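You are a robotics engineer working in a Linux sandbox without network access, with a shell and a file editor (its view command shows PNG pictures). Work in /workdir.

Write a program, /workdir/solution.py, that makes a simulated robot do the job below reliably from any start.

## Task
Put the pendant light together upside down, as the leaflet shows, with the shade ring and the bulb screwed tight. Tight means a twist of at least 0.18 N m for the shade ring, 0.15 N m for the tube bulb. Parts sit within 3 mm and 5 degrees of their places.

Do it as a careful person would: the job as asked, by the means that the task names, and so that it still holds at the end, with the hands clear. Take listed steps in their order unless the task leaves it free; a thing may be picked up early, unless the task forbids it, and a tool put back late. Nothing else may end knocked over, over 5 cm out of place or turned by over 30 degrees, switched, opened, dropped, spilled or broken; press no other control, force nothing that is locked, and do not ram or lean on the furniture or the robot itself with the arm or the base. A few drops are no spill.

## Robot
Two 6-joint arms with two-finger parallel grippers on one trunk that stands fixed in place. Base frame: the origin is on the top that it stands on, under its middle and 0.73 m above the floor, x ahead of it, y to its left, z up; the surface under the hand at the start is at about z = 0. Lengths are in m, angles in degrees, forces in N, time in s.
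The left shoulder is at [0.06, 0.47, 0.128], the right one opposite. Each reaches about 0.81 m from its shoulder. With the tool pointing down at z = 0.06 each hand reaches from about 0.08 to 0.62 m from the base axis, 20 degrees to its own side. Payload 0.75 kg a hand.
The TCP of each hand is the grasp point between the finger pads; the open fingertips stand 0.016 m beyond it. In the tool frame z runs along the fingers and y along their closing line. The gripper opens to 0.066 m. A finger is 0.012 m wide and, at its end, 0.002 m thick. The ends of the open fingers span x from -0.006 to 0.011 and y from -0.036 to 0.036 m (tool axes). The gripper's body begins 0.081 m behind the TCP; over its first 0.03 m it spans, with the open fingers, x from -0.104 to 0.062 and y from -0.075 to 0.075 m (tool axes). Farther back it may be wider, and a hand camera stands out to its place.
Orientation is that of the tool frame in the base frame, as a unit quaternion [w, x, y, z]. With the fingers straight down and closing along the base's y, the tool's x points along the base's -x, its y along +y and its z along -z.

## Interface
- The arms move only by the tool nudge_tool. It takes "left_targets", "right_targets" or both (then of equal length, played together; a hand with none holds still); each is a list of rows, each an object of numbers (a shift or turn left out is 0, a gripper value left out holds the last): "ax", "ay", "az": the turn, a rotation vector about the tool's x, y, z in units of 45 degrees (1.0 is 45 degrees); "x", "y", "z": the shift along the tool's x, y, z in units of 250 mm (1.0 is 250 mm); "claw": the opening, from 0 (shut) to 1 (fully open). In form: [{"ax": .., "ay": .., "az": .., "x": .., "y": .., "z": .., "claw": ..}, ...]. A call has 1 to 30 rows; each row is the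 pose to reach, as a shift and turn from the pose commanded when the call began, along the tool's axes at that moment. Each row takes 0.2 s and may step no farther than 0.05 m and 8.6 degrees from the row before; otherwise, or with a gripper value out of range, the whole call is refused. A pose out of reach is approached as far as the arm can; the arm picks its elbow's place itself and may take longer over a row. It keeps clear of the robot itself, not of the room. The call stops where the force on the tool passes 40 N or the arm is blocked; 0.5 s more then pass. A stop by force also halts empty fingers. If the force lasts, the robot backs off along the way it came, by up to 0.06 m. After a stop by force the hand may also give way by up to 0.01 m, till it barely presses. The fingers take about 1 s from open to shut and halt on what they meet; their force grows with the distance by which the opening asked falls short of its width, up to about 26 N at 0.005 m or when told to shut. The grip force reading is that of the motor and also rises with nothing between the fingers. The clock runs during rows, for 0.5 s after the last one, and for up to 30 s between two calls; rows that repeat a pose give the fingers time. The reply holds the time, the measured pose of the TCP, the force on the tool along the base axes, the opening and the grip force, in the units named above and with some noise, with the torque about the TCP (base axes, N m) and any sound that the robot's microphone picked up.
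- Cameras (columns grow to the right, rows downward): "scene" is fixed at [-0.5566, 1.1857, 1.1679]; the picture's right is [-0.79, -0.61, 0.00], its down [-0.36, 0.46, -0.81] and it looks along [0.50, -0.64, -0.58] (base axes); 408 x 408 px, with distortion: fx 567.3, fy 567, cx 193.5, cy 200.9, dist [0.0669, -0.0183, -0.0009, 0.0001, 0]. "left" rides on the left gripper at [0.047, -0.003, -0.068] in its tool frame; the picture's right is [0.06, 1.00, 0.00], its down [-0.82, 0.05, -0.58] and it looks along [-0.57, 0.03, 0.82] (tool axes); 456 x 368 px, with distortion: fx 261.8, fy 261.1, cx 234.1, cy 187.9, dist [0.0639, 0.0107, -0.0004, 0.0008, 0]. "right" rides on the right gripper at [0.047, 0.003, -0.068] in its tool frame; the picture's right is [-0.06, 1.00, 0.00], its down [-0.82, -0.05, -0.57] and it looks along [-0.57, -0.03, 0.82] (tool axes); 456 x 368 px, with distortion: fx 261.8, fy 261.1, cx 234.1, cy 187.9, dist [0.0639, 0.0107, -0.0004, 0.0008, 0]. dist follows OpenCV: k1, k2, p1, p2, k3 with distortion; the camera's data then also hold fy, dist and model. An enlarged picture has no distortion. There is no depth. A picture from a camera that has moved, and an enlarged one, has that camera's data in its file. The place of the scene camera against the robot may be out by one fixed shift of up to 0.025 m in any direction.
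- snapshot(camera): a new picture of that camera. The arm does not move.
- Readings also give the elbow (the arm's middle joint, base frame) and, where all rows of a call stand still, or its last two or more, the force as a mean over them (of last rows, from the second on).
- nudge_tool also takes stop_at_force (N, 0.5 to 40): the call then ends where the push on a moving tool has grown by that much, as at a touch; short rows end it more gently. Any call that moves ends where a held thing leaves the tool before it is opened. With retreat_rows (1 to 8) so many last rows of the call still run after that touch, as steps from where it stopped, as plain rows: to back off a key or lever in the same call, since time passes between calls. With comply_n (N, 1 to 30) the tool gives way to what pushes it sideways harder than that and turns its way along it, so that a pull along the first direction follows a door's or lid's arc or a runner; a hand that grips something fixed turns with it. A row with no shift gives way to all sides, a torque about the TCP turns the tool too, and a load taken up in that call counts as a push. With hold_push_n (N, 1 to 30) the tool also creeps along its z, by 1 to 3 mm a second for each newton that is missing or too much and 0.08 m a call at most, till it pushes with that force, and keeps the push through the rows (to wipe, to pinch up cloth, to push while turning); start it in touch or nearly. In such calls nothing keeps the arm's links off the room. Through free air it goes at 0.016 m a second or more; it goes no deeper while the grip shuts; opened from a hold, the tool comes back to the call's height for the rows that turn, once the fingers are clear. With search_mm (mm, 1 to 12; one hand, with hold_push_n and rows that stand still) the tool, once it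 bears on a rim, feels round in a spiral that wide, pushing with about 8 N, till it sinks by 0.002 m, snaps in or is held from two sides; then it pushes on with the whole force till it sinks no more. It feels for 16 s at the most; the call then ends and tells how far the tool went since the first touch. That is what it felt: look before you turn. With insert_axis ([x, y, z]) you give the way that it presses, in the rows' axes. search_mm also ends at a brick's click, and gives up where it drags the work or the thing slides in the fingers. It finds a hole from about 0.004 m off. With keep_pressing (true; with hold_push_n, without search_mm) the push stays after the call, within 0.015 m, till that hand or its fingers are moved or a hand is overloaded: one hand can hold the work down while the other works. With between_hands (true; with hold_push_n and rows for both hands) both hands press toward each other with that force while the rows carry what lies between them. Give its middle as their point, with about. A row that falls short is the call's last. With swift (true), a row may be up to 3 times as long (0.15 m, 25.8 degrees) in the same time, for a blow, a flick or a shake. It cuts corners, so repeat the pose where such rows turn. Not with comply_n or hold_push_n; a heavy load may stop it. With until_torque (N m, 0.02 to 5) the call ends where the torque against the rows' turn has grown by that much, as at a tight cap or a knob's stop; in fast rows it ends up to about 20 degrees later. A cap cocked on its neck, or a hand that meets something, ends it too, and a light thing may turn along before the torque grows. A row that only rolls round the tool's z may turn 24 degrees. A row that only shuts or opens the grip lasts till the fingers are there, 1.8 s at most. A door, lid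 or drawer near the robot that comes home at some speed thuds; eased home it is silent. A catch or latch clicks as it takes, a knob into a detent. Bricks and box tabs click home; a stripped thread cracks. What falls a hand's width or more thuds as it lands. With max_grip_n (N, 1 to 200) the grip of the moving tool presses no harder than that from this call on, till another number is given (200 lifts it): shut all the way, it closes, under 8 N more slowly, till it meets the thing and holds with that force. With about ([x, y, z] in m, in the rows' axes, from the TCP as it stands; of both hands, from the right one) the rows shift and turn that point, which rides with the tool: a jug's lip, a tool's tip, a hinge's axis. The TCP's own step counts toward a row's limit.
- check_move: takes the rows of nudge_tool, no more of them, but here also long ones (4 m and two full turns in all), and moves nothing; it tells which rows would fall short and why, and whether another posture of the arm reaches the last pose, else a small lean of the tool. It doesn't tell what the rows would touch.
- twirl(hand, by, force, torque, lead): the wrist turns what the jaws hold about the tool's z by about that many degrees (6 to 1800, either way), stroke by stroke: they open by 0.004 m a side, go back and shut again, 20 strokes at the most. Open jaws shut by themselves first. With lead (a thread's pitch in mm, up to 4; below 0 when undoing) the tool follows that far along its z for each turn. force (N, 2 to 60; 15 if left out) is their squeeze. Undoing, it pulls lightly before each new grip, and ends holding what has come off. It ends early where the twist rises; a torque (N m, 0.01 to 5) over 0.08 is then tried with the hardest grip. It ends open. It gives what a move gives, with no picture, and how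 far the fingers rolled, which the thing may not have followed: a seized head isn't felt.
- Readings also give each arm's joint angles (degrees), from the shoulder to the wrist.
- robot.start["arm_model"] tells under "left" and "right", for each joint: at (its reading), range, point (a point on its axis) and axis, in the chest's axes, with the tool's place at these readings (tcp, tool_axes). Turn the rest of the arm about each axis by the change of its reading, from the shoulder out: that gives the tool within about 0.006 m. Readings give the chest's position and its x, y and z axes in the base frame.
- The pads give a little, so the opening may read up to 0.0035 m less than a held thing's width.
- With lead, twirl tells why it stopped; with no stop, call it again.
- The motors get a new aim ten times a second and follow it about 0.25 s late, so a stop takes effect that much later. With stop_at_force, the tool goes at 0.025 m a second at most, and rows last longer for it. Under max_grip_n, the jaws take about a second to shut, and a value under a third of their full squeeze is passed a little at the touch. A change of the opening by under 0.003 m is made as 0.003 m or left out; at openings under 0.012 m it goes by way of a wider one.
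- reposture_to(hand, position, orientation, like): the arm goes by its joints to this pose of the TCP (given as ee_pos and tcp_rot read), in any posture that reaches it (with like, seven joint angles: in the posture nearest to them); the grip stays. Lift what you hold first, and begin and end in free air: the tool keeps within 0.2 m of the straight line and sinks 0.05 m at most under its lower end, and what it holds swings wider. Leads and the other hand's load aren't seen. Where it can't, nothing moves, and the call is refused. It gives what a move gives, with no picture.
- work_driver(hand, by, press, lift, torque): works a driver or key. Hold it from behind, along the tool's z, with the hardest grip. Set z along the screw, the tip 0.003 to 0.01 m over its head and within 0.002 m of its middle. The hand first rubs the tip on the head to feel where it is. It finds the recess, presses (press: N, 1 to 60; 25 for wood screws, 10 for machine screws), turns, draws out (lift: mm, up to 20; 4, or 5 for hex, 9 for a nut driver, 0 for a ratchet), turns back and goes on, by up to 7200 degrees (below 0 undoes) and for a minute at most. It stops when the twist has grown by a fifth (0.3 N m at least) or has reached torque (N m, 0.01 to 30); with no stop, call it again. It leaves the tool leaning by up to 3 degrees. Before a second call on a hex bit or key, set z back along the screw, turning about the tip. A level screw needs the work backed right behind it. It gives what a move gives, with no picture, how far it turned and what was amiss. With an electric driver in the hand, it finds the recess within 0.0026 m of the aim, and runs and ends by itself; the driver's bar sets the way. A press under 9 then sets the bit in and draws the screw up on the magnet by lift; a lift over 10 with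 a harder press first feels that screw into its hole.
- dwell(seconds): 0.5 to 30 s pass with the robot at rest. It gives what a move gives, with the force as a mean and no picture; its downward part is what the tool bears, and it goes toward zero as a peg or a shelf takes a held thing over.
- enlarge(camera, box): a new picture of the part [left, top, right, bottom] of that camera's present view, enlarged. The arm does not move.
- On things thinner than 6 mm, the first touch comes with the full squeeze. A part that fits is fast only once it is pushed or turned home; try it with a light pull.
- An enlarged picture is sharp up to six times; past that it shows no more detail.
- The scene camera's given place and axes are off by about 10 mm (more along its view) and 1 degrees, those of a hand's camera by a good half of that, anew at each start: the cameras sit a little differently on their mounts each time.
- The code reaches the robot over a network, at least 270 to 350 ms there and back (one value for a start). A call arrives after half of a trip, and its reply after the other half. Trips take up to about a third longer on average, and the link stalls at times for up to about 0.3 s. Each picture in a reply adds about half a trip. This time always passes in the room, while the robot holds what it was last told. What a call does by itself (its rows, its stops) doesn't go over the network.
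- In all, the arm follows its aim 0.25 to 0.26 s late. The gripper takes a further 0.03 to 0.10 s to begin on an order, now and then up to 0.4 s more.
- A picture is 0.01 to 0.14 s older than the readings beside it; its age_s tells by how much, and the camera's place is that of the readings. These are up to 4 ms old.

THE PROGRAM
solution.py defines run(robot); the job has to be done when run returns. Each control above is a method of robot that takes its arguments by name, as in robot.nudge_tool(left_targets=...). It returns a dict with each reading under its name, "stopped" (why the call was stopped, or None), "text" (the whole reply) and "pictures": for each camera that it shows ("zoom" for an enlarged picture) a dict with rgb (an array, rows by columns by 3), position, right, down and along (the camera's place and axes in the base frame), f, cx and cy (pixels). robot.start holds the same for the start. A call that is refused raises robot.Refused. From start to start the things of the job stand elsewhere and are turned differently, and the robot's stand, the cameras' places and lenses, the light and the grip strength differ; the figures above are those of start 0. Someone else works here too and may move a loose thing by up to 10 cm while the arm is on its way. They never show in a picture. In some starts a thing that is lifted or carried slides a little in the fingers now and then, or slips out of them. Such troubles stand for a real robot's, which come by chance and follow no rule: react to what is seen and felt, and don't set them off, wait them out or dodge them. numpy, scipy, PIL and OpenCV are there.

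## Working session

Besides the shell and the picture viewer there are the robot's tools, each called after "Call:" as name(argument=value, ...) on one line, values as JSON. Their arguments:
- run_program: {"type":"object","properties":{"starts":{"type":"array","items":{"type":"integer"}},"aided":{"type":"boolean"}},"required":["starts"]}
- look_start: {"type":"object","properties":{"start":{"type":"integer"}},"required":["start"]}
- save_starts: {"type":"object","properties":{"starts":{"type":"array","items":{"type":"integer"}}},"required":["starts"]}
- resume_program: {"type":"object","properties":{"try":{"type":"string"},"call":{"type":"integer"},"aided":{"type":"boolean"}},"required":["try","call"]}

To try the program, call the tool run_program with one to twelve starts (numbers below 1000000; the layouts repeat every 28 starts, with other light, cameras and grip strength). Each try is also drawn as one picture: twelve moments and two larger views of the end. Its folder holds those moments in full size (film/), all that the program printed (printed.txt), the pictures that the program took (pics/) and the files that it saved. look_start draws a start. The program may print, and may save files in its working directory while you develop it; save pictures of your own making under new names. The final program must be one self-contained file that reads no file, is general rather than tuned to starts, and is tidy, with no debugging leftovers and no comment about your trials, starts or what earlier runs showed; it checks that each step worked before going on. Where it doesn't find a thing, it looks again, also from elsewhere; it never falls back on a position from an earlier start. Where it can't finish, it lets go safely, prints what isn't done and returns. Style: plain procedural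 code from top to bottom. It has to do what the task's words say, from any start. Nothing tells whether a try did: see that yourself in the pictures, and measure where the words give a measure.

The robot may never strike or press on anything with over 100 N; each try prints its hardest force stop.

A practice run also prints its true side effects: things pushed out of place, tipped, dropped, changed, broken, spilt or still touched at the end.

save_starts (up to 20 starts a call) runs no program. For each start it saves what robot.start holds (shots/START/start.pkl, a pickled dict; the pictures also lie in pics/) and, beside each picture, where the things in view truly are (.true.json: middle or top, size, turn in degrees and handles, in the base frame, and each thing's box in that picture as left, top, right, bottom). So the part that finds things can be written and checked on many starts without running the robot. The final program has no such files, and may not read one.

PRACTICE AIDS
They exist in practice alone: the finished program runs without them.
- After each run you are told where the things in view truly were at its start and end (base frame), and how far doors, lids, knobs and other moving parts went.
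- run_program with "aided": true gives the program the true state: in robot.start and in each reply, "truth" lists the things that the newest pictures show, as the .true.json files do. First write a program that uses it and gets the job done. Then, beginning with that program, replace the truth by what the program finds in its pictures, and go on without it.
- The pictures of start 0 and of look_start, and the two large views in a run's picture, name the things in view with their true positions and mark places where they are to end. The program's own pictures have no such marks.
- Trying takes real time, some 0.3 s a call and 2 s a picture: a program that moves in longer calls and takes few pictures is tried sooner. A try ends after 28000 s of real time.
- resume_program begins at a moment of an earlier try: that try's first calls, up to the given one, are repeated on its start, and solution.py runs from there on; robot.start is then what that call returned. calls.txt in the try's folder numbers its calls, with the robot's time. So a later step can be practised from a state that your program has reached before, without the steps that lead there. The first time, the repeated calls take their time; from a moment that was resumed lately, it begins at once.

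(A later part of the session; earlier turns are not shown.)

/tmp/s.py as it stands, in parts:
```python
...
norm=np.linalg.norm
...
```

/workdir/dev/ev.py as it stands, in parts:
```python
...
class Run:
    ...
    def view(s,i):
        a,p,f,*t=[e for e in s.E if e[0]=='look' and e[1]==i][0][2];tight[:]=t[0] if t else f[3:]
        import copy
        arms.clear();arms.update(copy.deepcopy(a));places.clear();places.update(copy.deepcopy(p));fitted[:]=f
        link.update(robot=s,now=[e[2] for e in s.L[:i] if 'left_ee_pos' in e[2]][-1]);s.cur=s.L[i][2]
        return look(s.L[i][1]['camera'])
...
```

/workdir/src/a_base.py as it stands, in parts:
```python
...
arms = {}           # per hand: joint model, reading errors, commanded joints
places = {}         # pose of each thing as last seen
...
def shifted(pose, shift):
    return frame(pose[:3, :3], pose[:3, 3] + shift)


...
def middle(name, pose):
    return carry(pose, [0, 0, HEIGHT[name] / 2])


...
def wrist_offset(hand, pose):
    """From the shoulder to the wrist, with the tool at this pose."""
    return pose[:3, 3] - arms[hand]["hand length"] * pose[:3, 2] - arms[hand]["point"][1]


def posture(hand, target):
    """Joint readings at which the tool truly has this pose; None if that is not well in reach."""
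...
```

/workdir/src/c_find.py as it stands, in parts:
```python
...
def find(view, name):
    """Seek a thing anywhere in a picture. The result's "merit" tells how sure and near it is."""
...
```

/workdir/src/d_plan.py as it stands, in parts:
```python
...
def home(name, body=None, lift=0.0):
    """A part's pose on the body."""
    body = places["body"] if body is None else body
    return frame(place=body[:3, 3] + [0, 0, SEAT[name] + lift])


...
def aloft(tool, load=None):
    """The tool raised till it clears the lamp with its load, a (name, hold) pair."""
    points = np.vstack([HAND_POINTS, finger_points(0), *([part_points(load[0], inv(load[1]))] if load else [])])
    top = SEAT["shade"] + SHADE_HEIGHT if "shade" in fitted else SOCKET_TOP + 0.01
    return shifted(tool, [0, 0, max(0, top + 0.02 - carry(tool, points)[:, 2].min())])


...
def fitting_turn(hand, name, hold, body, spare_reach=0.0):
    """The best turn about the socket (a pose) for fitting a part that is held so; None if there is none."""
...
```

```bash
cd /workdir && cat > /tmp/a.py <<'E'
exec(open('dev/ev.py').read().split("if __name__")[0])
R=Run('029_start20')
for i in [k for k in R.looks if 36<k<122 or 368<k<417]:
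    v=R.view(i);places.pop('bulb',0);r=find(v,'bulb')
    if r:print(i,int(r['merit']*100),((middle('bulb',r['world'])-places['body'][:3,3])*1000).astype(int),end='; ')
print()
R=Run('029_start27');v=R.view(197);h='right';hold=arms[h]['holds'][1]
for b in(places['body'],shifted(places['body'],[-.0104,-.0026,.0024])):
    t=fitting_turn(h,'ring',hold,b);T=home('ring',b,.035)@t@hold;print(np.degrees(posture(h,aloft(T,('ring',hold)))),norm(wrist_offset(h,aloft(T,('ring',hold)))),posture(h,T))
print(np.degrees(arms[h]['range']).T)
E
python3 /tmp/a.py; sed -n '/PICK.* shade/,/SEAT shade/p' runs/029_start0/trace.txt | cut -c1-150;  grep -B8 -A8 "bulb has slipped" runs/029_start0/trace.txt | cut -c1-150
```

```text
40 81 [ -15 -356   27]; 44 79 [ -16 -354   26]; 46 80 [ -15 -356   27]; 50 12 [-43 195  33]; 59 74 [ -16 -349   22]; 63 26 [ 131 -604   34]; 65 66 [ -18 -354   21]; 69 45 [ -16 -352   22]; 77 31 [ -21 -357   22]; 83 80 [ -15 -355   26]; 87 74 [ -16 -354   27]; 89 80 [ -15 -357   27]; 98 47 [  67 -601   38]; 102 68 [ -16 -351   25]; 108 65 [ -18 -351   24]; 112 50 [ 127 -473   35]; 120 16 [-164 -380   42]; 377 81 [ -15 -356   28]; 380 44 [  59 -550   39]; 383 78 [ -17 -354   26]; 385 80 [ -16 -356   27]; 394 46 [  67 -604   38]; 402 68 [ -16 -348   25]; 408 68 [ -17 -353   23]; 412 36 [ 131 -501   30]; 
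[ 63.4  34.9  44.9  -0.3  85.8 164.8] 0.5790896091096759 [ 1.1  0.6  0.9 -0.   1.4  2.9]
[ 64.3  32.7  48.8  -0.5  84.2 165.6] 0.5727975458641756 [ 1.1  0.6  0.9 -0.   1.4  2.9]
[[-175. -104.    2. -175. -105. -175.]
 [ 175.   70.  178.  175.  126.  175.]]
104  186 PICK left shade True
107  191   again shade s100 n57 [ 24.2 249.9  35. ] t0 true [ 22 250  34] t0
109  193   again shade s100 n49 [ 23.6 249.9  34.5] t0 true [ 22 250  34] t0
112  198   claw left 0 w 0.0026 tcp [ 28.9 342.9  55.4] true [ 20 251  35] t1
115  202   hold shade s100 n22 [  7.1 -92.1  48.3] lean 0.4 side 0.7 | [ 19.4 251.8  90.2] t1 true [ 17 253  93] t2
119  208   hold shade s100 n22 [  7.1 -92.1  48.3] lean 0.4 side 0.7 | [ -1.4  -1.6 186.7] t0 true [ -2   0 189] t2
119  208   down False [ -1.4  -1.6 186.7] t0 true [ -2   0 189] t2
127  217   lowered [  0.3   0.3 168. ] t0 true [  0   2 170] t2 F [3.3, -4.7, -0.5]
128  217   hold shade s100 n22 [  7.1 -92.1  48.3] lean 0.4 side 0.7 | [  0.3   0.3 168. ] t0 true [  0   2 170] t2
128  217   down False [  0.3   0.3 168. ] t0 true [  0   2 170] t2
136  229   lowered [ -0.8   1.4 147.7] t1 true [  0   1 150] t1 F [1.8, -1.7, -2.2]
137  229   hold shade none [  7.1 -92.1  48.3] lean 0.4 side 0.7 | [ -0.8   1.4 147.7] t1 true [  0   1 150] t1
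140  234   hold shade s100 n22 [  7.2 -91.7  48. ] lean 0.4 side 0.2 | [-65.4 113.3 192. ] t0 true [-67 114 194] t1
143  238   hold shade s100 n22 [  7.2 -91.7  48. ] lean 0.4 side 0.2 | [  2.    0.6 187.6] t0 true [  1   2 188] t2
143  238   down False [  2.    0.6 187.6] t0 true [  1   2 188] t2
149  245   lowered [ -0.4  -0.2 170.8] t1 true [ -1   1 172] t2 F [1.4, 0.2, -1.3]
150  245   hold shade s100 n22 [  7.2 -91.7  48. ] lean 0.4 side 0.2 | [ -0.4  -0.2 170.8] t1 true [ -1   1 172] t2
150  245   down False [ -0.4  -0.2 170.8] t1 true [ -1   1 172] t2
157  253   lowered [ -0.9   0.4 146.5] t1 true [ -1   1 148] t2 F [2.8, -3.4, -0.1]
158  253   hold shade none [  7.2 -91.7  48. ] lean 0.4 side 0.2 | [ -0.9   0.4 146.5] t1 true [ -1   1 148] t2
162  259   hold shade s100 n22 [  7.3 -91.5  47.8] lean 0.4 side -0.2 | [-67.2 112.5 194.5] t1 true [-69 113 196] t2
165  263   hold shade s100 n22 [  7.3 -91.5  47.8] lean 0.4 side -0.2 | [  0.3   0.  186.6] t0 true [  0   1 188] t1
165  263   down False [  0.3   0.  186.6] t0 true [  0   1 188] t1
171  270   lowered [ -0.2  -0.1 174.2] t1 true [ -1   1 175] t1 F [3.6, -6.3, -0.3]
172  270   hold shade s100 n22 [  7.3 -91.5  47.8] lean 0.4 side -0.2 | [ -0.2  -0.1 174.2] t1 true [ -1   1 175] t1
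172  270   down False [ -0.2  -0.1 174.2] t1 true [ -1   1 175] t1
180  279   lowered [ -0.5   0.6 146.4] t1 true [ -1   2 148] t1 F [4.0, -6.9, -1.1]
181  279   hold shade none [  7.3 -91.5  47.8] lean 0.4 side -0.2 | [ -0.5   0.6 146.4] t1 true [ -1   2 148] t1
184  284   hold shade s100 n22 [  7.3 -91.3  47.8] lean 0.4 side -0.4 | [-69.6 111.5 192.4] t1 true [-71 112 194] t1
184  284 TROUBLE s100 n22 RuntimeError: the shade doesn't go on ['fit_part', 'transfer', 'put_on']
189  298   claw left 0.026 w 0.0266 tcp [-111.7  160.5   55.3] true [-33 202  34] t0
191  302 laid [-31.6 203.5  33.8] t0 true [-33 202  34] t0
192  303   claw left 0.0326 w 0.0326 tcp [-112.2  159.7  187.5] true [-33 202  34] t0
195  314 socket left s75 n44 [-1.1  1.7  2.3]
195  314 PICK left shade True
198  319   again shade s100 n55 [-31.2 202.8  34.5] t0 true [-33 202  34] t0
200  321   again shade s100 n50 [-31.4 203.1  34.2] t0 true [-33 202  34] t0
203  326   claw left 0 w 0.0026 tcp [ -3.7 291.2  56.2] true [-36 205  34] t1
206  330   hold shade s100 n22 [  6.2 -92.2  48.2] lean 0.7 side 0.7 | [-33.3 205.9  89.6] t1 true [-36 207  92] t1
207  330 STOP stopped in row 5 (left hand): the held thing left the tool; the commanded pose is now the measured one
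207  332 TROUBLE s100 n22 RuntimeError: the shade has slipped out of the fingers ['fit_part', 'transfer', 'put_on', 'travel', 'rise', 'move', 'play', 
208  333   claw left 0.026 w 0.0259 tcp [ -3.6 291.4 185.8] true [-25 255  34] t0
215  345 sought shade [-22.3 253.7  33.1] t0 true [-25 255  34] t0
217  351 socket left s77 n45 [-1.   1.2  2.5]
217  351 PICK left shade True
220  356   again shade s100 n58 [-22.4 255.7  34.2] t0 true [-25 255  34] t0
222  358   again shade s100 n49 [-22.9 255.7  34.8] t0 true [-25 255  34] t0
225  363   claw left 0 w 0.0026 tcp [-43.8 344.6  55.9] true [-14 258  34] t0
228  367   hold shade s100 n27 [ -8.  -91.   46.9] lean -0.1 side -0.6 | [-13.3 261.   91.4] t0 true [-16 261  93] t1
232  374   hold shade s100 n28 [ -5.8 -90.5  51.7] lean -3.6 side -1.2 | [ -0.5   1.2 181.2] t4 true [ -1   2 181] t4
232  374   down True [ -0.7   2.1 181.3] t4 true [ -1   2 181] t4
234  376   hold shade s100 n28 [ -5.8 -90.5  51.7] lean -3.6 side -1.2 | [ -1.1   0.2 184.1] t0 true [ -1   1 184] t1
234  376   down True [ -0.8   0.8 184.2] t0 true [ -1   1 184] t1
241  384   lowered [ -0.7   0.6 174.3] t0 true [ -1   0 174] t1 F [1.0, -1.5, -2.7]
242  384   hold shade s100 n28 [ -5.8 -90.5  51.7] lean -3.6 side -1.2 | [ -0.7   0.6 174.3] t0 true [ -1   0 174] t1
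242  384   down False [ -0.7   0.6 174.3] t0 true [ -1   0 174] t1
249  392   lowered [ -0.    0.6 147.8] t0 true [ -1   0 147] t1 F [2.4, -6.0, 0.0]
250  392   hold shade s100 n20 [ -5.8 -90.5  51.7] lean -3.6 side -1.2 | [ -0.    0.6 147.8] t0 true [  0   0 147] t1
251  394   claw left 0.026 w 0.0256 tcp [ 53.2  77.1 175.1] true [  0   1 146] t0
254  397 SEAT shade s83 n69 z-0.5 true [  0   1 146] t0
402  643 socket right s98 n56 [-2.6 -2.5  1.9]
402  643 PICK right bulb True
405  651   again bulb s100 n109 [ -80.2 -169.4   32.8] t88 true [ -79 -168   34] t90
407  653   again bulb s100 n121 [ -80.8 -169.2   33. ] t87 true [ -79 -168   34] t90
410  658   claw right 0 w 0.0403 tcp [ -70.1 -176.5   31.3] true [ -78 -168   33] t90
413  661   hold bulb s92 n101 [53.2 -0.1 43. ] lean -51.3 side -0.1 | [ -61.9 -188.7   89.7] t86 true [ -62 -190   92] t90
414  661 STOP stopped in row 6 (right hand): the held thing left the tool; the commanded pose is now the measured one
414  661 SOUND ['heard: thud']
414  664 TROUBLE s92 n101 RuntimeError: the bulb has slipped out of the fingers ['fit_part', 'transfer', 'put_on', 'travel', 'rise', 'move', 'play', '
415  666   claw right 0.026 w 0.0259 tcp [ -54.6 -199.8  208.7] true [ -80 -197   34] t90
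418  674 sought bulb [ -81.1 -197.5   34.1] t87 true [ -80 -197   34] t90
421  680 socket right s86 n52 [-1.1 -1.4  2.2]
422  683   MOVE right [ 1.1 -1.   6. ] [228.5 -76.2 204.7]
424  684 socket right s98 n56 [-2.7 -3.   1.1]
424  684 PICK right bulb True
427  692   again bulb s98 n106 [ -82.  -198.4   33.1] t87 true [ -80 -197   34] t90
429  694   again bulb s100 n119 [ -82.6 -198.4   32.8] t87 true [ -80 -197   34] t90
```

```bash
cd /workdir && wc -l src/* && cat b.sh && cat src/a_base.py
```

```text
  347 src/a_base.py
  322 src/b_vision.py
  157 src/c_find.py
  235 src/d_plan.py
  573 src/e_steps.py
 1634 total
#!/bin/bash
/workdir/mk.sh "src/a_base.py src/b_vision.py src/c_find.py src/d_plan.py src/e_steps.py" "$@"
"""Put the pendant light together: collar, shade, washer, shade ring, bulb.

Lengths are in metres, angles in radians unless a name or call says degrees.
A pose is a 4 x 4 matrix. A part's own frame has z along its axis and its origin
in the middle of its lower end.
"""
import itertools
from collections import namedtuple

import cv2
import numpy as np
from numpy.linalg import inv, norm
from scipy.ndimage import map_coordinates
from scipy.optimize import least_squares
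from scipy.spatial.transform import Rotation

# ---------------------------------------------------------------- the kit

BOARD_TOP = 0.012
BOARD_HALF = (0.15, 0.31)
PLATE_TOP = 0.032
PLATE_HALF = 0.0597
SOCKET_TOP = 0.142
SHADE_RADIUS = 0.0945
SHADE_HEIGHT = 0.043
BULB_LENGTH = 0.11
BULB_RADIUS = 0.0215
CAP_LENGTH = 0.026


def ring_profile(outer, inner, height, bevel):
    return [(inner + bevel, 0), (outer - bevel, 0), (outer, bevel), (outer, height - bevel),
            (outer - bevel, height), (inner + bevel, height), (inner, height - bevel),
            (inner, bevel), (inner + bevel, 0)]


# Each round part as the (radius, height) corners of its section.
PROFILE = {
    "body": [(0, 0.110), (0.019, 0.110), (0.019, 0.140), (0.0172, SOCKET_TOP), (0, SOCKET_TOP)],
    "collar": ring_profile(0.0265, 0.0195, 0.012, 0.0009),
    "washer": ring_profile(0.027, 0.0193, 0.004, 0.0002),
    "ring": ring_profile(0.0263, 0.0191, 0.014, 0.0009),
    "shade": [(0.0205, 0), (0.048, 0), (0.095, 0.031), (0.095, SHADE_HEIGHT), (0.0935, SHADE_HEIGHT),
              (0.0935, 0.0315), (0.047, 0.0025), (0.0205, 0.0025), (0.0205, 0)],
    "bulb": [(0, 0), (0.005, 0), (0.013, 0.007), (0.013, CAP_LENGTH), (0.0145, CAP_LENGTH),
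             (BULB_RADIUS, 0.047), (BULB_RADIUS, 0.09), (0.0211, 0.0945), (0.019, 0.0998),
             (0.0154, 0.1041), (0.0108, 0.1072), (0.0056, 0.1091), (0, BULB_LENGTH)],
}
STEM = [(0.012, PLATE_TOP), (0.012, 0.075), (0.024, 0.09), (0.024, 0.112), (0, 0.112)]
PROFILE["foot"] = [(0.08, PLATE_TOP), *STEM]
HEIGHT = {name: max(z for _, z in corners) for name, corners in PROFILE.items()}
RADIUS = {name: max(r for r, _ in corners) for name, corners in PROFILE.items()}
COLOUR = {"body": "black", "foot": "gold", "collar": "gold", "shade": "white", "washer": "red", "ring": "black",
          "bulb": "white"}
RINGS = ("collar", "washer", "ring")
# The parts in their order, with the height of each one's lower end when it is home.
SEAT = {"collar": 0.112, "shade": 0.124, "washer": 0.127, "ring": 0.131, "bulb": 0.121}

# ---------------------------------------------------------------- the robot

HANDS = ("right", "left")
JOINTS = [0, 1, 3, 4, 5, 6]     # of the seven readings, those that move
FINGERTIP = 0.016               # beyond the TCP
FULL_OPENING = 0.066
PLAY = np.radians([0.32, 0.05, 0.25, 0.11, 0.13, 0.37])     # how far friction holds back each unloaded joint
GIVE = np.array([0, 0.043, 0.03, 0.048, 0.031, 0])          # how far gravity bends it, per metre of lever
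# Likely size of an arm's reading errors: six joint offsets, then the camera's shift and turn.
ERROR_SIZE = np.r_[np.radians([1.2, 0.8, 0.8, 2.5, 2.5, 2.5]), [0.006] * 3, np.radians([0.7] * 3)]

link = {}           # the robot and its newest readings
arms = {}           # per hand: joint model, reading errors, commanded joints
places = {}         # pose of each thing as last seen
lost = {}           # per part that is not in places, the point where it was last
sightings = []      # measurements that the calibration rests on
failed_grips = []   # (hand, tool pose) of the grips that ended in trouble
fitted = []         # parts that are on the body
tight = []          # parts that are screwed tight


# ---------------------------------------------------------------- poses

def frame(turn=np.eye(3), place=(0, 0, 0)):
    pose = np.eye(4)
    pose[:3, :3] = turn
    pose[:3, 3] = place
    return pose


def rotation(vector):
    return cv2.Rodrigues(np.asarray(vector, float))[0]


def rotation_vector(turn):
    return Rotation.from_matrix(turn).as_rotvec()


def motion(six):
    return frame(rotation(six[3:6]), six[:3])


def difference(first, second):
    """Shift and turn from one pose to another, along the first one's axes."""
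    change = inv(first) @ second
    return np.r_[change[:3, 3], rotation_vector(change[:3, :3])]


def carry(pose, points):
    return np.asarray(points) @ pose[:3, :3].T + pose[:3, 3]


def shifted(pose, shift):
    return frame(pose[:3, :3], pose[:3, 3] + shift)


def spin(degrees):
    return frame(rotation([0, 0, np.radians(degrees)]))


def downward(yaw, lean=0):
    """Tool pointing down, its camera looking along yaw; lean turns it about the closing line."""
    return spin(yaw)[:3, :3] @ np.diag([-1.0, 1, -1]) @ rotation([0, np.radians(lean), 0])


def tilt(pose):
    """Degrees between a pose's z axis and the vertical."""
    return np.degrees(np.arccos(min(1, abs(pose[2, 2]))))


def middle(name, pose):
    return carry(pose, [0, 0, HEIGHT[name] / 2])


def unit(vectors):
    return vectors / (norm(vectors, axis=-1, keepdims=True) + 1e-12)


# ---------------------------------------------------------------- arm model

def call(control, **arguments):
    try:
        reply = getattr(link["robot"], control)(**arguments)
    except link["robot"].Refused as refusal:
        raise RuntimeError(f"the robot refused: {refusal}") from None
    if "left_ee_pos" in reply:
        link["now"] = reply
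    return reply


def reading(hand, name):
    return link["now"][f"{hand}_{name}"]


def forward(hand, angles):
    """The tool's pose at these joint angles, and its Jacobian."""
    arm, pose, axes, points = arms[hand], np.eye(4), [], []
    for axis, point, angle in zip(arm["axis"], arm["point"], angles - arm["at"]):
        axes.append(pose[:3, :3] @ axis)
        points.append(carry(pose, point))
        turn = rotation(axis * angle)
        pose = pose @ frame(turn, point - turn @ point)
    pose = pose @ arm["tool"]
    return pose, np.c_[np.cross(axes, pose[:3, 3] - points), axes].T


def inverse(hand, target, angles):
    """Joint angles for a pose, sought from the given ones, and whether they reach it."""
    for _ in range(40):
        pose, jacobian = forward(hand, angles)
        miss = np.r_[target[:3, 3] - pose[:3, 3], rotation_vector(target[:3, :3] @ pose[:3, :3].T)]
        if norm(miss) < 2e-5:
            break
        change = jacobian.T @ np.linalg.solve(jacobian @ jacobian.T + 1e-5 * np.eye(6), miss)
        angles = angles + change * min(1, 0.4 / abs(change).max())
    return angles, norm(miss) < 1e-3


def read_pose(hand):
    w, x, y, z = reading(hand, "tcp_rot")
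    return frame(Rotation.from_quat([x, y, z, w]).as_matrix(), reading(hand, "ee_pos"))


def read_joints(hand):
    """The joint readings, made finer by the pose reading."""
    return inverse(hand, read_pose(hand), np.radians(reading(hand, "joint angles"))[JOINTS])[0]


def slack(hand, angles):
    """How far the joints sag from their command, and how far friction holds them off that."""
    sag = GIVE * forward(hand, angles)[1][2]
    return sag, PLAY + 0.62 * abs(sag)


def resting_aim(hand):
    """The command under which the arm just stays where it is."""
    angles = read_joints(hand)
    return angles + slack(hand, angles)[0]


def tool_pose(hand):
    """Where the tool truly is."""
    return forward(hand, read_joints(hand) + arms[hand]["error"][:6])[0]


def wrist_offset(hand, pose):
    """From the shoulder to the wrist, with the tool at this pose."""
    return pose[:3, 3] - arms[hand]["hand length"] * pose[:3, 2] - arms[hand]["point"][1]


def posture(hand, target):
    """Joint readings at which the tool truly has this pose; None if that is not well in reach."""
    arm, wrist = arms[hand], wrist_offset(hand, target)
    if norm(wrist) > arm["reach"]:
        return None
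    angles = np.array([np.arctan2(wrist[1], wrist[0]) * arm["axis"][0][2], 0.2, 1.4, 0, 1.2, 0])
    turn = forward(hand, angles)[0][:3, :3]
    turn = rotation(np.cross(turn[:, 2], target[:3, 2])) @ turn
    angles[5] = rotation_vector(turn.T @ target[:3, :3])[2] * arm["roll sign"]
    angles, reached = inverse(hand, target, angles)
    angles = (angles - arm["error"][:6] + np.pi) % (2 * np.pi) - np.pi
    low, high = arm["range"].T
    inside = np.all((angles > low + 0.08) & (angles < high - 0.08))
    return angles if reached and inside and angles[4] > 0.25 else None


def set_up(robot):
    for store in (link, arms, places, lost, sightings, failed_grips, fitted, tight):
        store.clear()
    link.update(robot=robot, now=robot.start)
    chest = np.array(robot.start["chest position"])
    for hand in HANDS:
        model, picture = robot.start["arm_model"][hand], robot.start["pictures"][hand]
        camera_axes = Rotation.from_matrix(np.c_[picture["right"], picture["down"], picture["along"]]).as_matrix()
        point = np.array(model["point"])[JOINTS] + chest
        tool = frame(Rotation.from_matrix(np.array(model["tool_axes"]).T).as_matrix(), model["tcp"] + chest)
        arms[hand] = {
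            "axis": unit(np.array(model["axis"])[JOINTS]), "point": point, "tool": tool,
            "at": np.radians(model["at"])[JOINTS], "range": np.radians(model["range"])[JOINTS],
            "hand length": norm(tool[:3, 3] - point[4]), "roll sign": np.sign(model["axis"][6] @ tool[:3, 2]),
            "reach": 0.99 * (norm(point[2] - point[1]) + norm(point[4] - point[2])),
            "mount": inv(read_pose(hand)) @ frame(camera_axes, picture["position"]),
            "error": np.zeros(12), "holds": None, "grip": None, "origin": tool, "parked": False,
        }
        arms[hand]["aim"] = resting_aim(hand)


# ---------------------------------------------------------------- moving

def held_pose(hand):
    return tool_pose(hand) @ inv(arms[hand]["holds"][1])


def lose_hold(hand):
    name = arms[hand]["holds"][0]
    lost[name] = middle(name, held_pose(hand))
    arms[hand]["holds"] = None
    raise RuntimeError(f"the {name} has slipped out of the fingers")


def play(hand, path, opening=None, **options):
    """Send commanded poses as rows. True if the torque asked for ended them; any other stop raises."""
    arm = arms[hand]
    for first in range(0, len(path), 28):
        start, rows = forward(hand, arm["aim"])[0], []
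        for pose in path[first:first + 28]:
            step = difference(start, pose) / np.r_[[0.25] * 3, [np.pi / 4] * 3]
            rows.append(dict(zip(("x", "y", "z", "ax", "ay", "az"), map(float, step))))
            arm["aim"] = inverse(hand, pose, arm["aim"])[0]
        if opening is not None:
            rows[0]["claw"] = min(1, opening / FULL_OPENING)
        stopped = call("nudge_tool", **{hand + "_targets": rows}, **options)["stopped"]
        if stopped:
            arm["aim"] = resting_aim(hand)
            if "torque grew" in stopped:
                return True
            if "left the tool" in stopped and arm["holds"]:
                lose_hold(hand)
            raise RuntimeError(stopped)
    return False


def straight(hand, aim, stride):
    """Commanded poses from the present aim to a new one; the TCP, or the part held, goes straight."""
    begin, holds = arms[hand]["aim"], arms[hand]["holds"]
    load = middle(holds[0], inv(holds[1])) if holds else np.zeros(3)
    start, end = carry(forward(hand, begin)[0], load), carry(forward(hand, aim)[0], load)
    count = int(norm(end - start) / stride) + 1
    while True:
        path = [frame(forward(hand, begin + (aim - begin) * part)[0][:3, :3], start + (end - start) * part)
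                @ frame(place=-load) for part in np.linspace(0, 1, count + 1)]
        turn = np.degrees(max(norm(difference(a, b)[3:]) for a, b in zip(path, path[1:])))
        if turn <= 8:
            return path[1:]
        count = max(count + 1, int(count * turn / 8))


def foresee(hand, path):
    """The joint readings to be expected after these commanded poses."""
    angles, aim = read_joints(hand), arms[hand]["aim"]
    for pose in path:
        aim = inverse(hand, pose, aim)[0]
        sag, friction = slack(hand, aim)
        angles = np.clip(angles, aim - sag - friction, aim - sag + friction)
    return angles


def move(hand, target, opening=None, stride=0.03):
    """Go straight to a true pose, aiming past it by what friction and gravity will take off."""
    arm, goal, before = arms[hand], posture(hand, target), read_joints(hand)
    if goal is None:
        raise RuntimeError(f"the {hand} hand can't reach the place")
    way = np.sign(goal - before) * (abs(goal - before) > np.radians([0.08, 0.15, 0.15, 0.15, 0.15, 0.3]))
    sag, friction = slack(hand, goal)
    aim = np.where(way != 0, goal + sag + friction * way, arm["aim"])
    for _ in range(2):
        aim = aim + goal - foresee(hand, straight(hand, aim, stride))
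    path = straight(hand, aim, stride)
    expected = foresee(hand, path)
    play(hand, path, opening)
    # Commands are relative and can't be read back: the arm's answer corrects the record of them.
    arm["aim"] = arm["aim"] + 0.4 * np.clip(read_joints(hand) - expected, -0.02, 0.02)


def trim(hand, place, point=np.zeros(3), tolerance=0.0009):
    """Bring a point that rides with the tool over a place, by small turns of the wrist."""
    arm = arms[hand]
    for _ in range(5):
        angles = read_joints(hand)
        pose, jacobian = forward(hand, angles + arm["error"][:6])
        lever = pose[:3, :3] @ point
        miss = (place - pose[:3, 3] - lever)[:2]
        if norm(miss) < tolerance:
            return
        effect = (jacobian[:3] + np.cross(jacobian[3:].T, lever).T)[:2]
        used = [3, 4] if norm(miss) < 0.004 and abs(np.linalg.det(effect[:, 3:5])) > 0.015 else None
        if used is None:
            change = np.linalg.lstsq(jacobian, np.r_[miss, 0, 0, 0, 0], rcond=1e-2)[0]
        else:
            change = np.zeros(6)
            change[used] = np.linalg.solve(effect[:, used], miss)
        change[abs(change) * norm(effect, axis=0) < 0.00035] = 0
        turning_back = (arm["aim"] - resting_aim(hand)) * change < 0
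        change += turning_back * np.sign(change) * slack(hand, angles)[1] / 2
        play(hand, straight(hand, arm["aim"] + change, 0.01))


def set_claw(hand, opening):
    play(hand, [forward(hand, arms[hand]["aim"])[0]], opening)
```

```bash
cd /workdir && cat src/b_vision.py
```

```text
# ---------------------------------------------------------------- pictures

def sigmoid(x):
    return 1 / (1 + np.exp(-x))


def colour_maps(rgb):
    """For each colour of the kit, how well each pixel matches it."""
    smooth = cv2.GaussianBlur(rgb.astype(np.float32), (0, 0), 0.6)
    logs = np.log(smooth + 12)
    red, yellow, light = logs[..., 0] - logs[..., 1], logs[..., 1] - logs[..., 2], logs.mean(2)
    lively = light + 1.5 * np.maximum(red + yellow, -0.1)
    neutral = 1 - 1.3 * np.clip(red + yellow, -0.1, 0.6) - 2 * np.clip(-red - 0.08, 0, 0.3)
    return {
        "rgb": smooth,
        "gold": sigmoid((yellow - 0.55) * 8) * sigmoid((0.6 - red) * 10),
        "red": sigmoid((red - 0.52) * 10) * sigmoid((0.6 - yellow) * 8),
        "black": sigmoid((np.percentile(lively[:200], 65) - 0.75 - lively) * 5) * neutral,
        "white": 0.8 * (light - 2 * abs(red) - 2 * np.maximum(yellow, -0.05)),
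    }


def project(view, points):
    """Pixels of points given in the camera's frame."""
    depth = np.maximum(points[:, 2], 1e-3)
    x, y = np.clip(points[:, 0] / depth, -3, 3), np.clip(points[:, 1] / depth, -3, 3)
    k1, k2, p1, p2, _ = view["dist"]
    r2 = np.minimum(x * x + y * y, 2)
    scale = 1 + k1 * r2 + k2 * r2 * r2
    return np.c_[view["f"] * (x * scale + 2 * p1 * x * y + p2 * (r2 + 2 * x * x)) + view["cx"],
                 view["fy"] * (y * scale + 2 * p2 * x * y + p1 * (r2 + 2 * y * y)) + view["cy"]]


def sample(image, pixels, outside=0.0):
    return map_coordinates(image, [pixels[..., 1], pixels[..., 0]], order=1, cval=outside)


def mount(hand, error=None):
    """The camera's true pose in the tool's frame."""
    error = arms[hand]["error"] if error is None else error
    return arms[hand]["mount"] @ motion(error[6:])


def camera_pose(view, error=None):
    error = arms[view["hand"]]["error"] if error is None else error
    return forward(view["hand"], view["joints"] + error[:6])[0] @ mount(view["hand"], error)


def finger_corners(opening, side, back):
    """The corners of a finger's section, this far back from its tip."""
    inner, outer = opening / 2, opening / 2 + 0.002 + min(0.47 * back, 0.025)
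    return [(x, side * y, FINGERTIP - back)
            for x in (0.009 + 0.19 * back, -0.002 - 0.2 * back) for y in (inner, outer)]


def look(hand):
    """Take a picture with a hand's camera and mark what its own fingers hide."""
    view = dict(call("snapshot", camera=hand)["pictures"][hand])
    view.update(hand=hand, joints=read_joints(hand), opening=reading(hand, "grip_width"), maps=colour_maps(view["rgb"]))
    fingers = np.zeros(view["rgb"].shape[:2], np.uint8)
    for side in (-1, 1):
        corners = sum((finger_corners(view["opening"], side, back) for back in np.arange(0, 0.075, 0.01)), [])
        pixels = project(view, carry(inv(mount(hand)), corners))
        cv2.fillConvexPoly(fingers, cv2.convexHull(pixels.astype(np.int32)), 1)
    view["free"] = 1.0 - cv2.dilate(fingers, np.ones((9, 9), np.uint8))
    return view


# ---------------------------------------------------------------- edges of the parts

def first_hit(profile, eye, rays):
    """How far along each ray (in ray lengths) it meets a round part; inf if it doesn't."""
    corners = np.array(profile)
    (r0, z0), (dr, dz) = corners[:-1].T, np.diff(corners, axis=0).T
    flat = abs(dz) < 1e-6
    with np.errstate(all="ignore"):
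        start, growth = r0 + dr / dz * (eye[2] - z0), dr / dz * rays[:, 2:]
        a = (rays[:, :2] ** 2).sum(1)[:, None] - growth ** 2
        b = (rays[:, :2] @ eye[:2])[:, None] - start * growth
        root = np.sqrt(b * b - a * (eye[:2] @ eye[:2] - start ** 2))
        far = np.where(flat, (z0 - eye[2]) / rays[:, 2:], np.stack([(root - b) / a, (-root - b) / a]))
        radius = np.hypot(eye[0] + far * rays[:, :1], eye[1] + far * rays[:, 1:2])
        part = np.where(flat, (radius - r0) / dr, (eye[2] + far * rays[:, 2:] - z0) / dz)
    return np.where((part >= 0) & (part <= 1) & (far > 0), far, np.inf).min((0, 2))


def circle(radius, height, count):
    """Points of a level circle and its direction there."""
    angle = np.arange(count) * 2 * np.pi / count
    cos, sin = np.cos(angle), np.sin(angle)
    return np.c_[radius * cos, radius * sin, np.full(count, height)], np.c_[-sin, cos, 0 * sin]


def outline(profile, eye):
    """Points on a round part's outline as seen from the eye, with outward normals."""
    pieces = []
    for (r0, z0), (r1, z1) in zip(profile, profile[1:]):
        if r0 > 0:
            pieces.append(circle(r0, z0, 48))
        if abs(z1 - z0) > 0.001:
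            slope = (r1 - r0) / (z1 - z0)
            cos = (r0 + slope * (eye[2] - z0)) / max(np.hypot(*eye[:2]), 1e-6)
            if abs(cos) < 1:
                count = int(abs(z1 - z0) / 0.003) + 1
                heights = z0 + (z1 - z0) * (np.arange(count) + 0.5) / count
                radii = r0 + slope * (heights - z0)
                for angle in np.arctan2(eye[1], eye[0]) + np.array([1, -1]) * np.arccos(cos):
                    out = np.array([np.cos(angle), np.sin(angle)])
                    pieces.append((np.c_[radii[:, None] * out, heights], np.tile([*slope * out, 1], (count, 1))))
    points, along = map(np.vstack, zip(*pieces))
    normals = unit(np.cross(along, points - eye))
    ahead, behind = (np.isfinite(first_hit(profile, eye, points + gap * normals - eye)) for gap in (1e-4, -1e-4))
    normals[ahead] *= -1
    return points[ahead != behind], normals[ahead != behind]


def facing(points, along, eye, outward):
    """Edge points with their normals across the line of sight, on the outward side."""
    normals = unit(np.cross(along, points - eye))
    return points, normals * np.sign((normals * outward).sum(-1))[:, None]


def body_edges(eye):
    points, normals = outline(PROFILE["body"], eye)
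    upper = points[:, 2] > 0.113
    edges = [(points[upper], normals[upper], "black")]
    for out in np.array([(1, 0, 0), (0, 1, 0), (-1, 0, 0), (0, -1, 0)]):
        if eye @ out < PLATE_HALF:
            along = np.cross([0, 0, 1], out)
            points = PLATE_HALF * (out + np.linspace(-0.9, 0.9, 14)[:, None] * along) + [0, 0, PLATE_TOP]
            stem = [(0, PLATE_TOP), (0.012, PLATE_TOP), (0.028, 0.09), (0.028, 0.145), (0, 0.145)]
            points = points[first_hit(stem, eye, points - eye) > 1]
            edges.append((*facing(points, along, eye, out), "gold"))
    return edges


def shade_edges(eye):
    edges = []
    for radius, height, count, side in ((0.0935, SHADE_HEIGHT, 96, 1), (0.0205, 0.0025, 40, -1)):
        points, along = circle(radius, height, count)
        seen = first_hit(PROFILE["shade"], eye, points - eye) > 0.97
        edges.append((*facing(points[seen], along[seen], eye, side * points[seen] * [1, 1, 0]), "white"))
    return edges


def bulb_edges(eye, on_bench):
    """On the bench the glass is white. In the hand's shadow or over the shade, any contrast counts."""
    points, normals = outline(PROFILE["bulb"], eye)
    if on_bench:
        glass = points[:, 2] >= CAP_LENGTH
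        return [(points[glass], normals[glass], "white")]
    seam, along = circle(0.0145, CAP_LENGTH, 48)
    seen = first_hit(PROFILE["bulb"], eye, seam - eye) > 0.99
    return [(points, normals, "any"), (*facing(seam[seen], along[seen], eye, np.array([0, 0, -1])), "any")]


def finger_edges(eye, opening):
    """The upper, end and inner edge of both fingers."""
    edges = []
    for side in (-1, 1):
        upper = np.array([0.009, side * opening / 2, FINGERTIP])
        lower = np.array([-0.0017, side * opening / 2, FINGERTIP])
        for start, along, outward in ((upper, np.array([0.18, side * 0.47, -1]) * 0.025, (1, 0, 0)),
                                      (upper, lower - upper, (0, -side, 0)),
                                      (lower, np.array([-0.16, 0, -1]) * 0.03, (0, -side, 0))):
            points = start + np.linspace(0.12, 0.88, 14)[:, None] * along
            edges.append((*facing(points, along, eye, np.array(outward)), "black"))
    return edges


def visible_edges(view, name, pose, blockers):
    """Edges of a thing at a pose (camera frame) that show among the blockers.

    Before something of its own colour an edge is lost, except that brass on brass still shows some contrast.
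    """
    eye = inv(pose)[:3, 3]
    if name == "fingers":
        return finger_edges(eye, view["opening"])
    if name == "body":
        edges = body_edges(eye)
    elif name == "shade":
        edges = shade_edges(eye)
    elif name == "bulb":
        edges = bulb_edges(eye, carry(camera_pose(view), middle(name, pose))[2] < 0.06)
    else:
        edges = [(*outline(PROFILE[name], eye), COLOUR[name])]
    visible = []
    for points, normals, colour in edges:
        seen = sample(view["free"], project(view, carry(pose, points))) > 0.9
        backed_alike = np.zeros(len(points), bool)
        for gap in (-0.0012, 0.0012) if blockers else ():
            hits = []
            for other, other_pose in blockers:
                there = inv(other_pose) @ pose
                source = carry(there, eye)
                hits.append(first_hit(PROFILE[other], source, carry(there, points + gap * normals) - source))
            alike = np.array([COLOUR[other] == colour for other, _ in blockers])[np.argmin(hits, 0)]
            seen &= np.min(hits, 0) > 0.98
            backed_alike = alike & np.isfinite(np.min(hits, 0))
        visible.append((points[seen & ~backed_alike], normals[seen & ~backed_alike], colour))
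        if name == "collar":
            visible.append((points[seen & backed_alike], normals[seen & backed_alike], "any"))
    return visible


def find_edges(view, colour, points, normals, span):
    """Along each normal (camera frame), the pixel where the colour ends, and how clearly."""
    pixels = project(view, points)
    across = unit(project(view, points + 1e-4 * normals) - pixels)
    steps = np.arange(-span - 2, span + 2.01, 0.5)
    line = pixels[:, None] + steps[:, None] * across[:, None]
    rgb = np.stack([sample(view["maps"]["rgb"][..., channel], line, np.nan) for channel in range(3)], -1)
    if colour == "any":
        fall = 2 * norm(np.log((rgb[:, :-6] + 12) / (rgb[:, 6:] + 12)), axis=2)
    else:
        match = sample(view["maps"][colour], line, np.nan)
        fall = match[:, :-6] - match[:, 6:]
    fall, steps, rows = np.nan_to_num(fall), steps[3:-3], np.arange(len(points))
    best = np.argmax(fall * (1 - 0.3 * (steps / (span + 1)) ** 2), 1)
    strength = fall[rows, best]
    change = np.nan_to_num(norm(rgb[:, 2:-4] - rgb[:, 4:-2], axis=2))
    best = np.argmax(np.where(abs(np.arange(len(steps)) - best[:, None]) <= 3, change, -1), 1)
    best = np.clip(best, 1, len(steps) - 2)
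    before, peak, after = (change[rows, best + k] for k in (-1, 0, 1))
    offset = steps[best] + 0.5 * np.clip(0.5 * (before - after) / np.minimum(before - 2 * peak + after, -1e-6), -1, 1)
    return pixels + offset[:, None] * across, across, np.clip(strength / 0.3, 0, 1) * (strength > 0.1)


def fit(view, name, guess, doubt, span, blockers=()):
    """Fit a thing's edges to a picture from a guessed pose (camera frame).

    doubt is the likely error of the guess along the thing's own axes, span how far (m) to seek.
    Gives the pose, the weight matrix of that measurement, and the count and share of edges that agree.
    """
    # The seventh unknown is how far (pixels) blur and shadow move all edges outward.
    change, prior = np.zeros(7), np.diag(1 / np.square([*doubt, 0.3]))
    reach = np.clip(view["f"] * span / norm(carry(guess, [0, 0, HEIGHT.get(name, 0)])), 3, 30)
    for pixel_span in np.geomspace(reach, 2, 5):
        pose, found = guess @ motion(change), []
        for points, normals, colour in visible_edges(view, name, pose, blockers):
            if len(points):
                found.append((points, *find_edges(view, colour, carry(pose, points),
                                                  normals @ pose[:3, :3].T, pixel_span)))
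        if not found:
            return {"pose": guess, "count": 0, "share": 0}
        points, pixels, across, clear = map(np.concatenate, zip(*found))
        for _ in range(5):
            misses = [((project(view, carry(guess @ motion(change + nudge), points)) - pixels) * across).sum(1)
                      for nudge in 1e-5 * np.eye(7, k=-1)]
            miss = misses[0] + change[6]
            slope = np.c_[(np.array(misses[1:]) - misses[0]).T / 1e-5, np.ones(len(miss))]
            weight = clear / (1 + (miss / (pixel_span / 3.5)) ** 2) / (pixel_span / 2) ** 2
            weights = slope.T @ (slope * weight[:, None])
            change -= np.linalg.solve(weights + prior, slope.T @ (weight * miss) + prior @ change)
    agree = (abs(miss) < 1.2) & (clear > 0.4)
    weights = weights[:6, :6] - np.outer(weights[6, :6], weights[6, :6]) / (weights[6, 6] + prior[6, 6])
    return {"pose": guess @ motion(change), "weights": weights, "count": agree.sum(), "share": agree.mean()}


def doubt(sideways, upward, tilt_degrees, spin_degrees=0.01):
    return np.r_[sideways, sideways, upward, np.radians([tilt_degrees, tilt_degrees, spin_degrees])]


# ---------------------------------------------------------------- calibration

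def note(view, name, result):
    """Keep a measurement of the fingers or of a thing at rest for the calibration."""
    floor = doubt(0.0002, 0.0003, 0.15, 0.15) if name == "fingers" else doubt(0.0006, 0.0006, 0.2, 0.2)
    spread = inv(result["weights"] + 1e-3 * np.eye(6)) + np.diag(floor ** 2)
    sightings.append({"hand": view["hand"], "joints": view["joints"], "name": name, "pose": result["pose"],
                      "scale": np.linalg.cholesky(inv(spread)).T})


def calibrate():
    """Find the joint offsets and camera places that best explain all sightings."""
    names = sorted({seen["name"] for seen in sightings} - {"fingers"})

    def unpack(values):
        errors = dict(zip(HANDS, values[:24].reshape(2, 12) * ERROR_SIZE))
        slides = values[24:].reshape(-1, 3) * [0.02, 0.02, 0.2]
        return errors, {name: shifted(places[name], [x, y, 0]) @ spin(np.degrees(turn))
                        for name, (x, y, turn) in zip(names, slides)}

    def misfit(values):
        errors, poses = unpack(values)
        parts = [values]
        for seen in sightings:
            error = errors[seen["hand"]]
            if seen["name"] == "fingers":
                expected = inv(mount(seen["hand"], error))
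            else:
                expected = inv(camera_pose(seen, error)) @ poses[seen["name"]]
            miss = seen["scale"] @ difference(seen["pose"], expected)
            parts.append(miss / (1 + miss @ miss / 25) ** 0.35)
        return np.concatenate(parts)

    start = np.r_[np.concatenate([arms[hand]["error"] / ERROR_SIZE for hand in HANDS]), np.zeros(3 * len(names))]
    errors, poses = unpack(least_squares(misfit, start, ftol=1e-4, max_nfev=25).x)
    places.update(poses)
    for hand in HANDS:
        arms[hand]["error"] = errors[hand]


def sight_fingers(view):
    """Measure where the camera sits, from the edges of the fingers in its picture."""
    guess = inv(mount(view["hand"]))
    edges = finger_edges(inv(guess)[:3, 3], view["opening"])
    points, normals = (np.vstack([edge[k] for edge in edges]) for k in (0, 1))

    def contrast(pose):
        inside, outside = (sample(view["maps"]["black"], project(view, carry(pose, points + gap * normals)))
                           for gap in (-0.0012, 0.0012))
        return (inside - outside).sum()

    steps = np.arange(-0.015, 0.0151, 0.0015)
    guess = max((shifted(guess, shift) for shift in itertools.product(steps, steps, steps[::2])), key=contrast)
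    result = fit(view, "fingers", guess, doubt(0.004, 0.004, 1, 1), 0.003)
    if result["share"] > 0.5:
        note(view, "fingers", result)
    return result["share"] > 0.5
```

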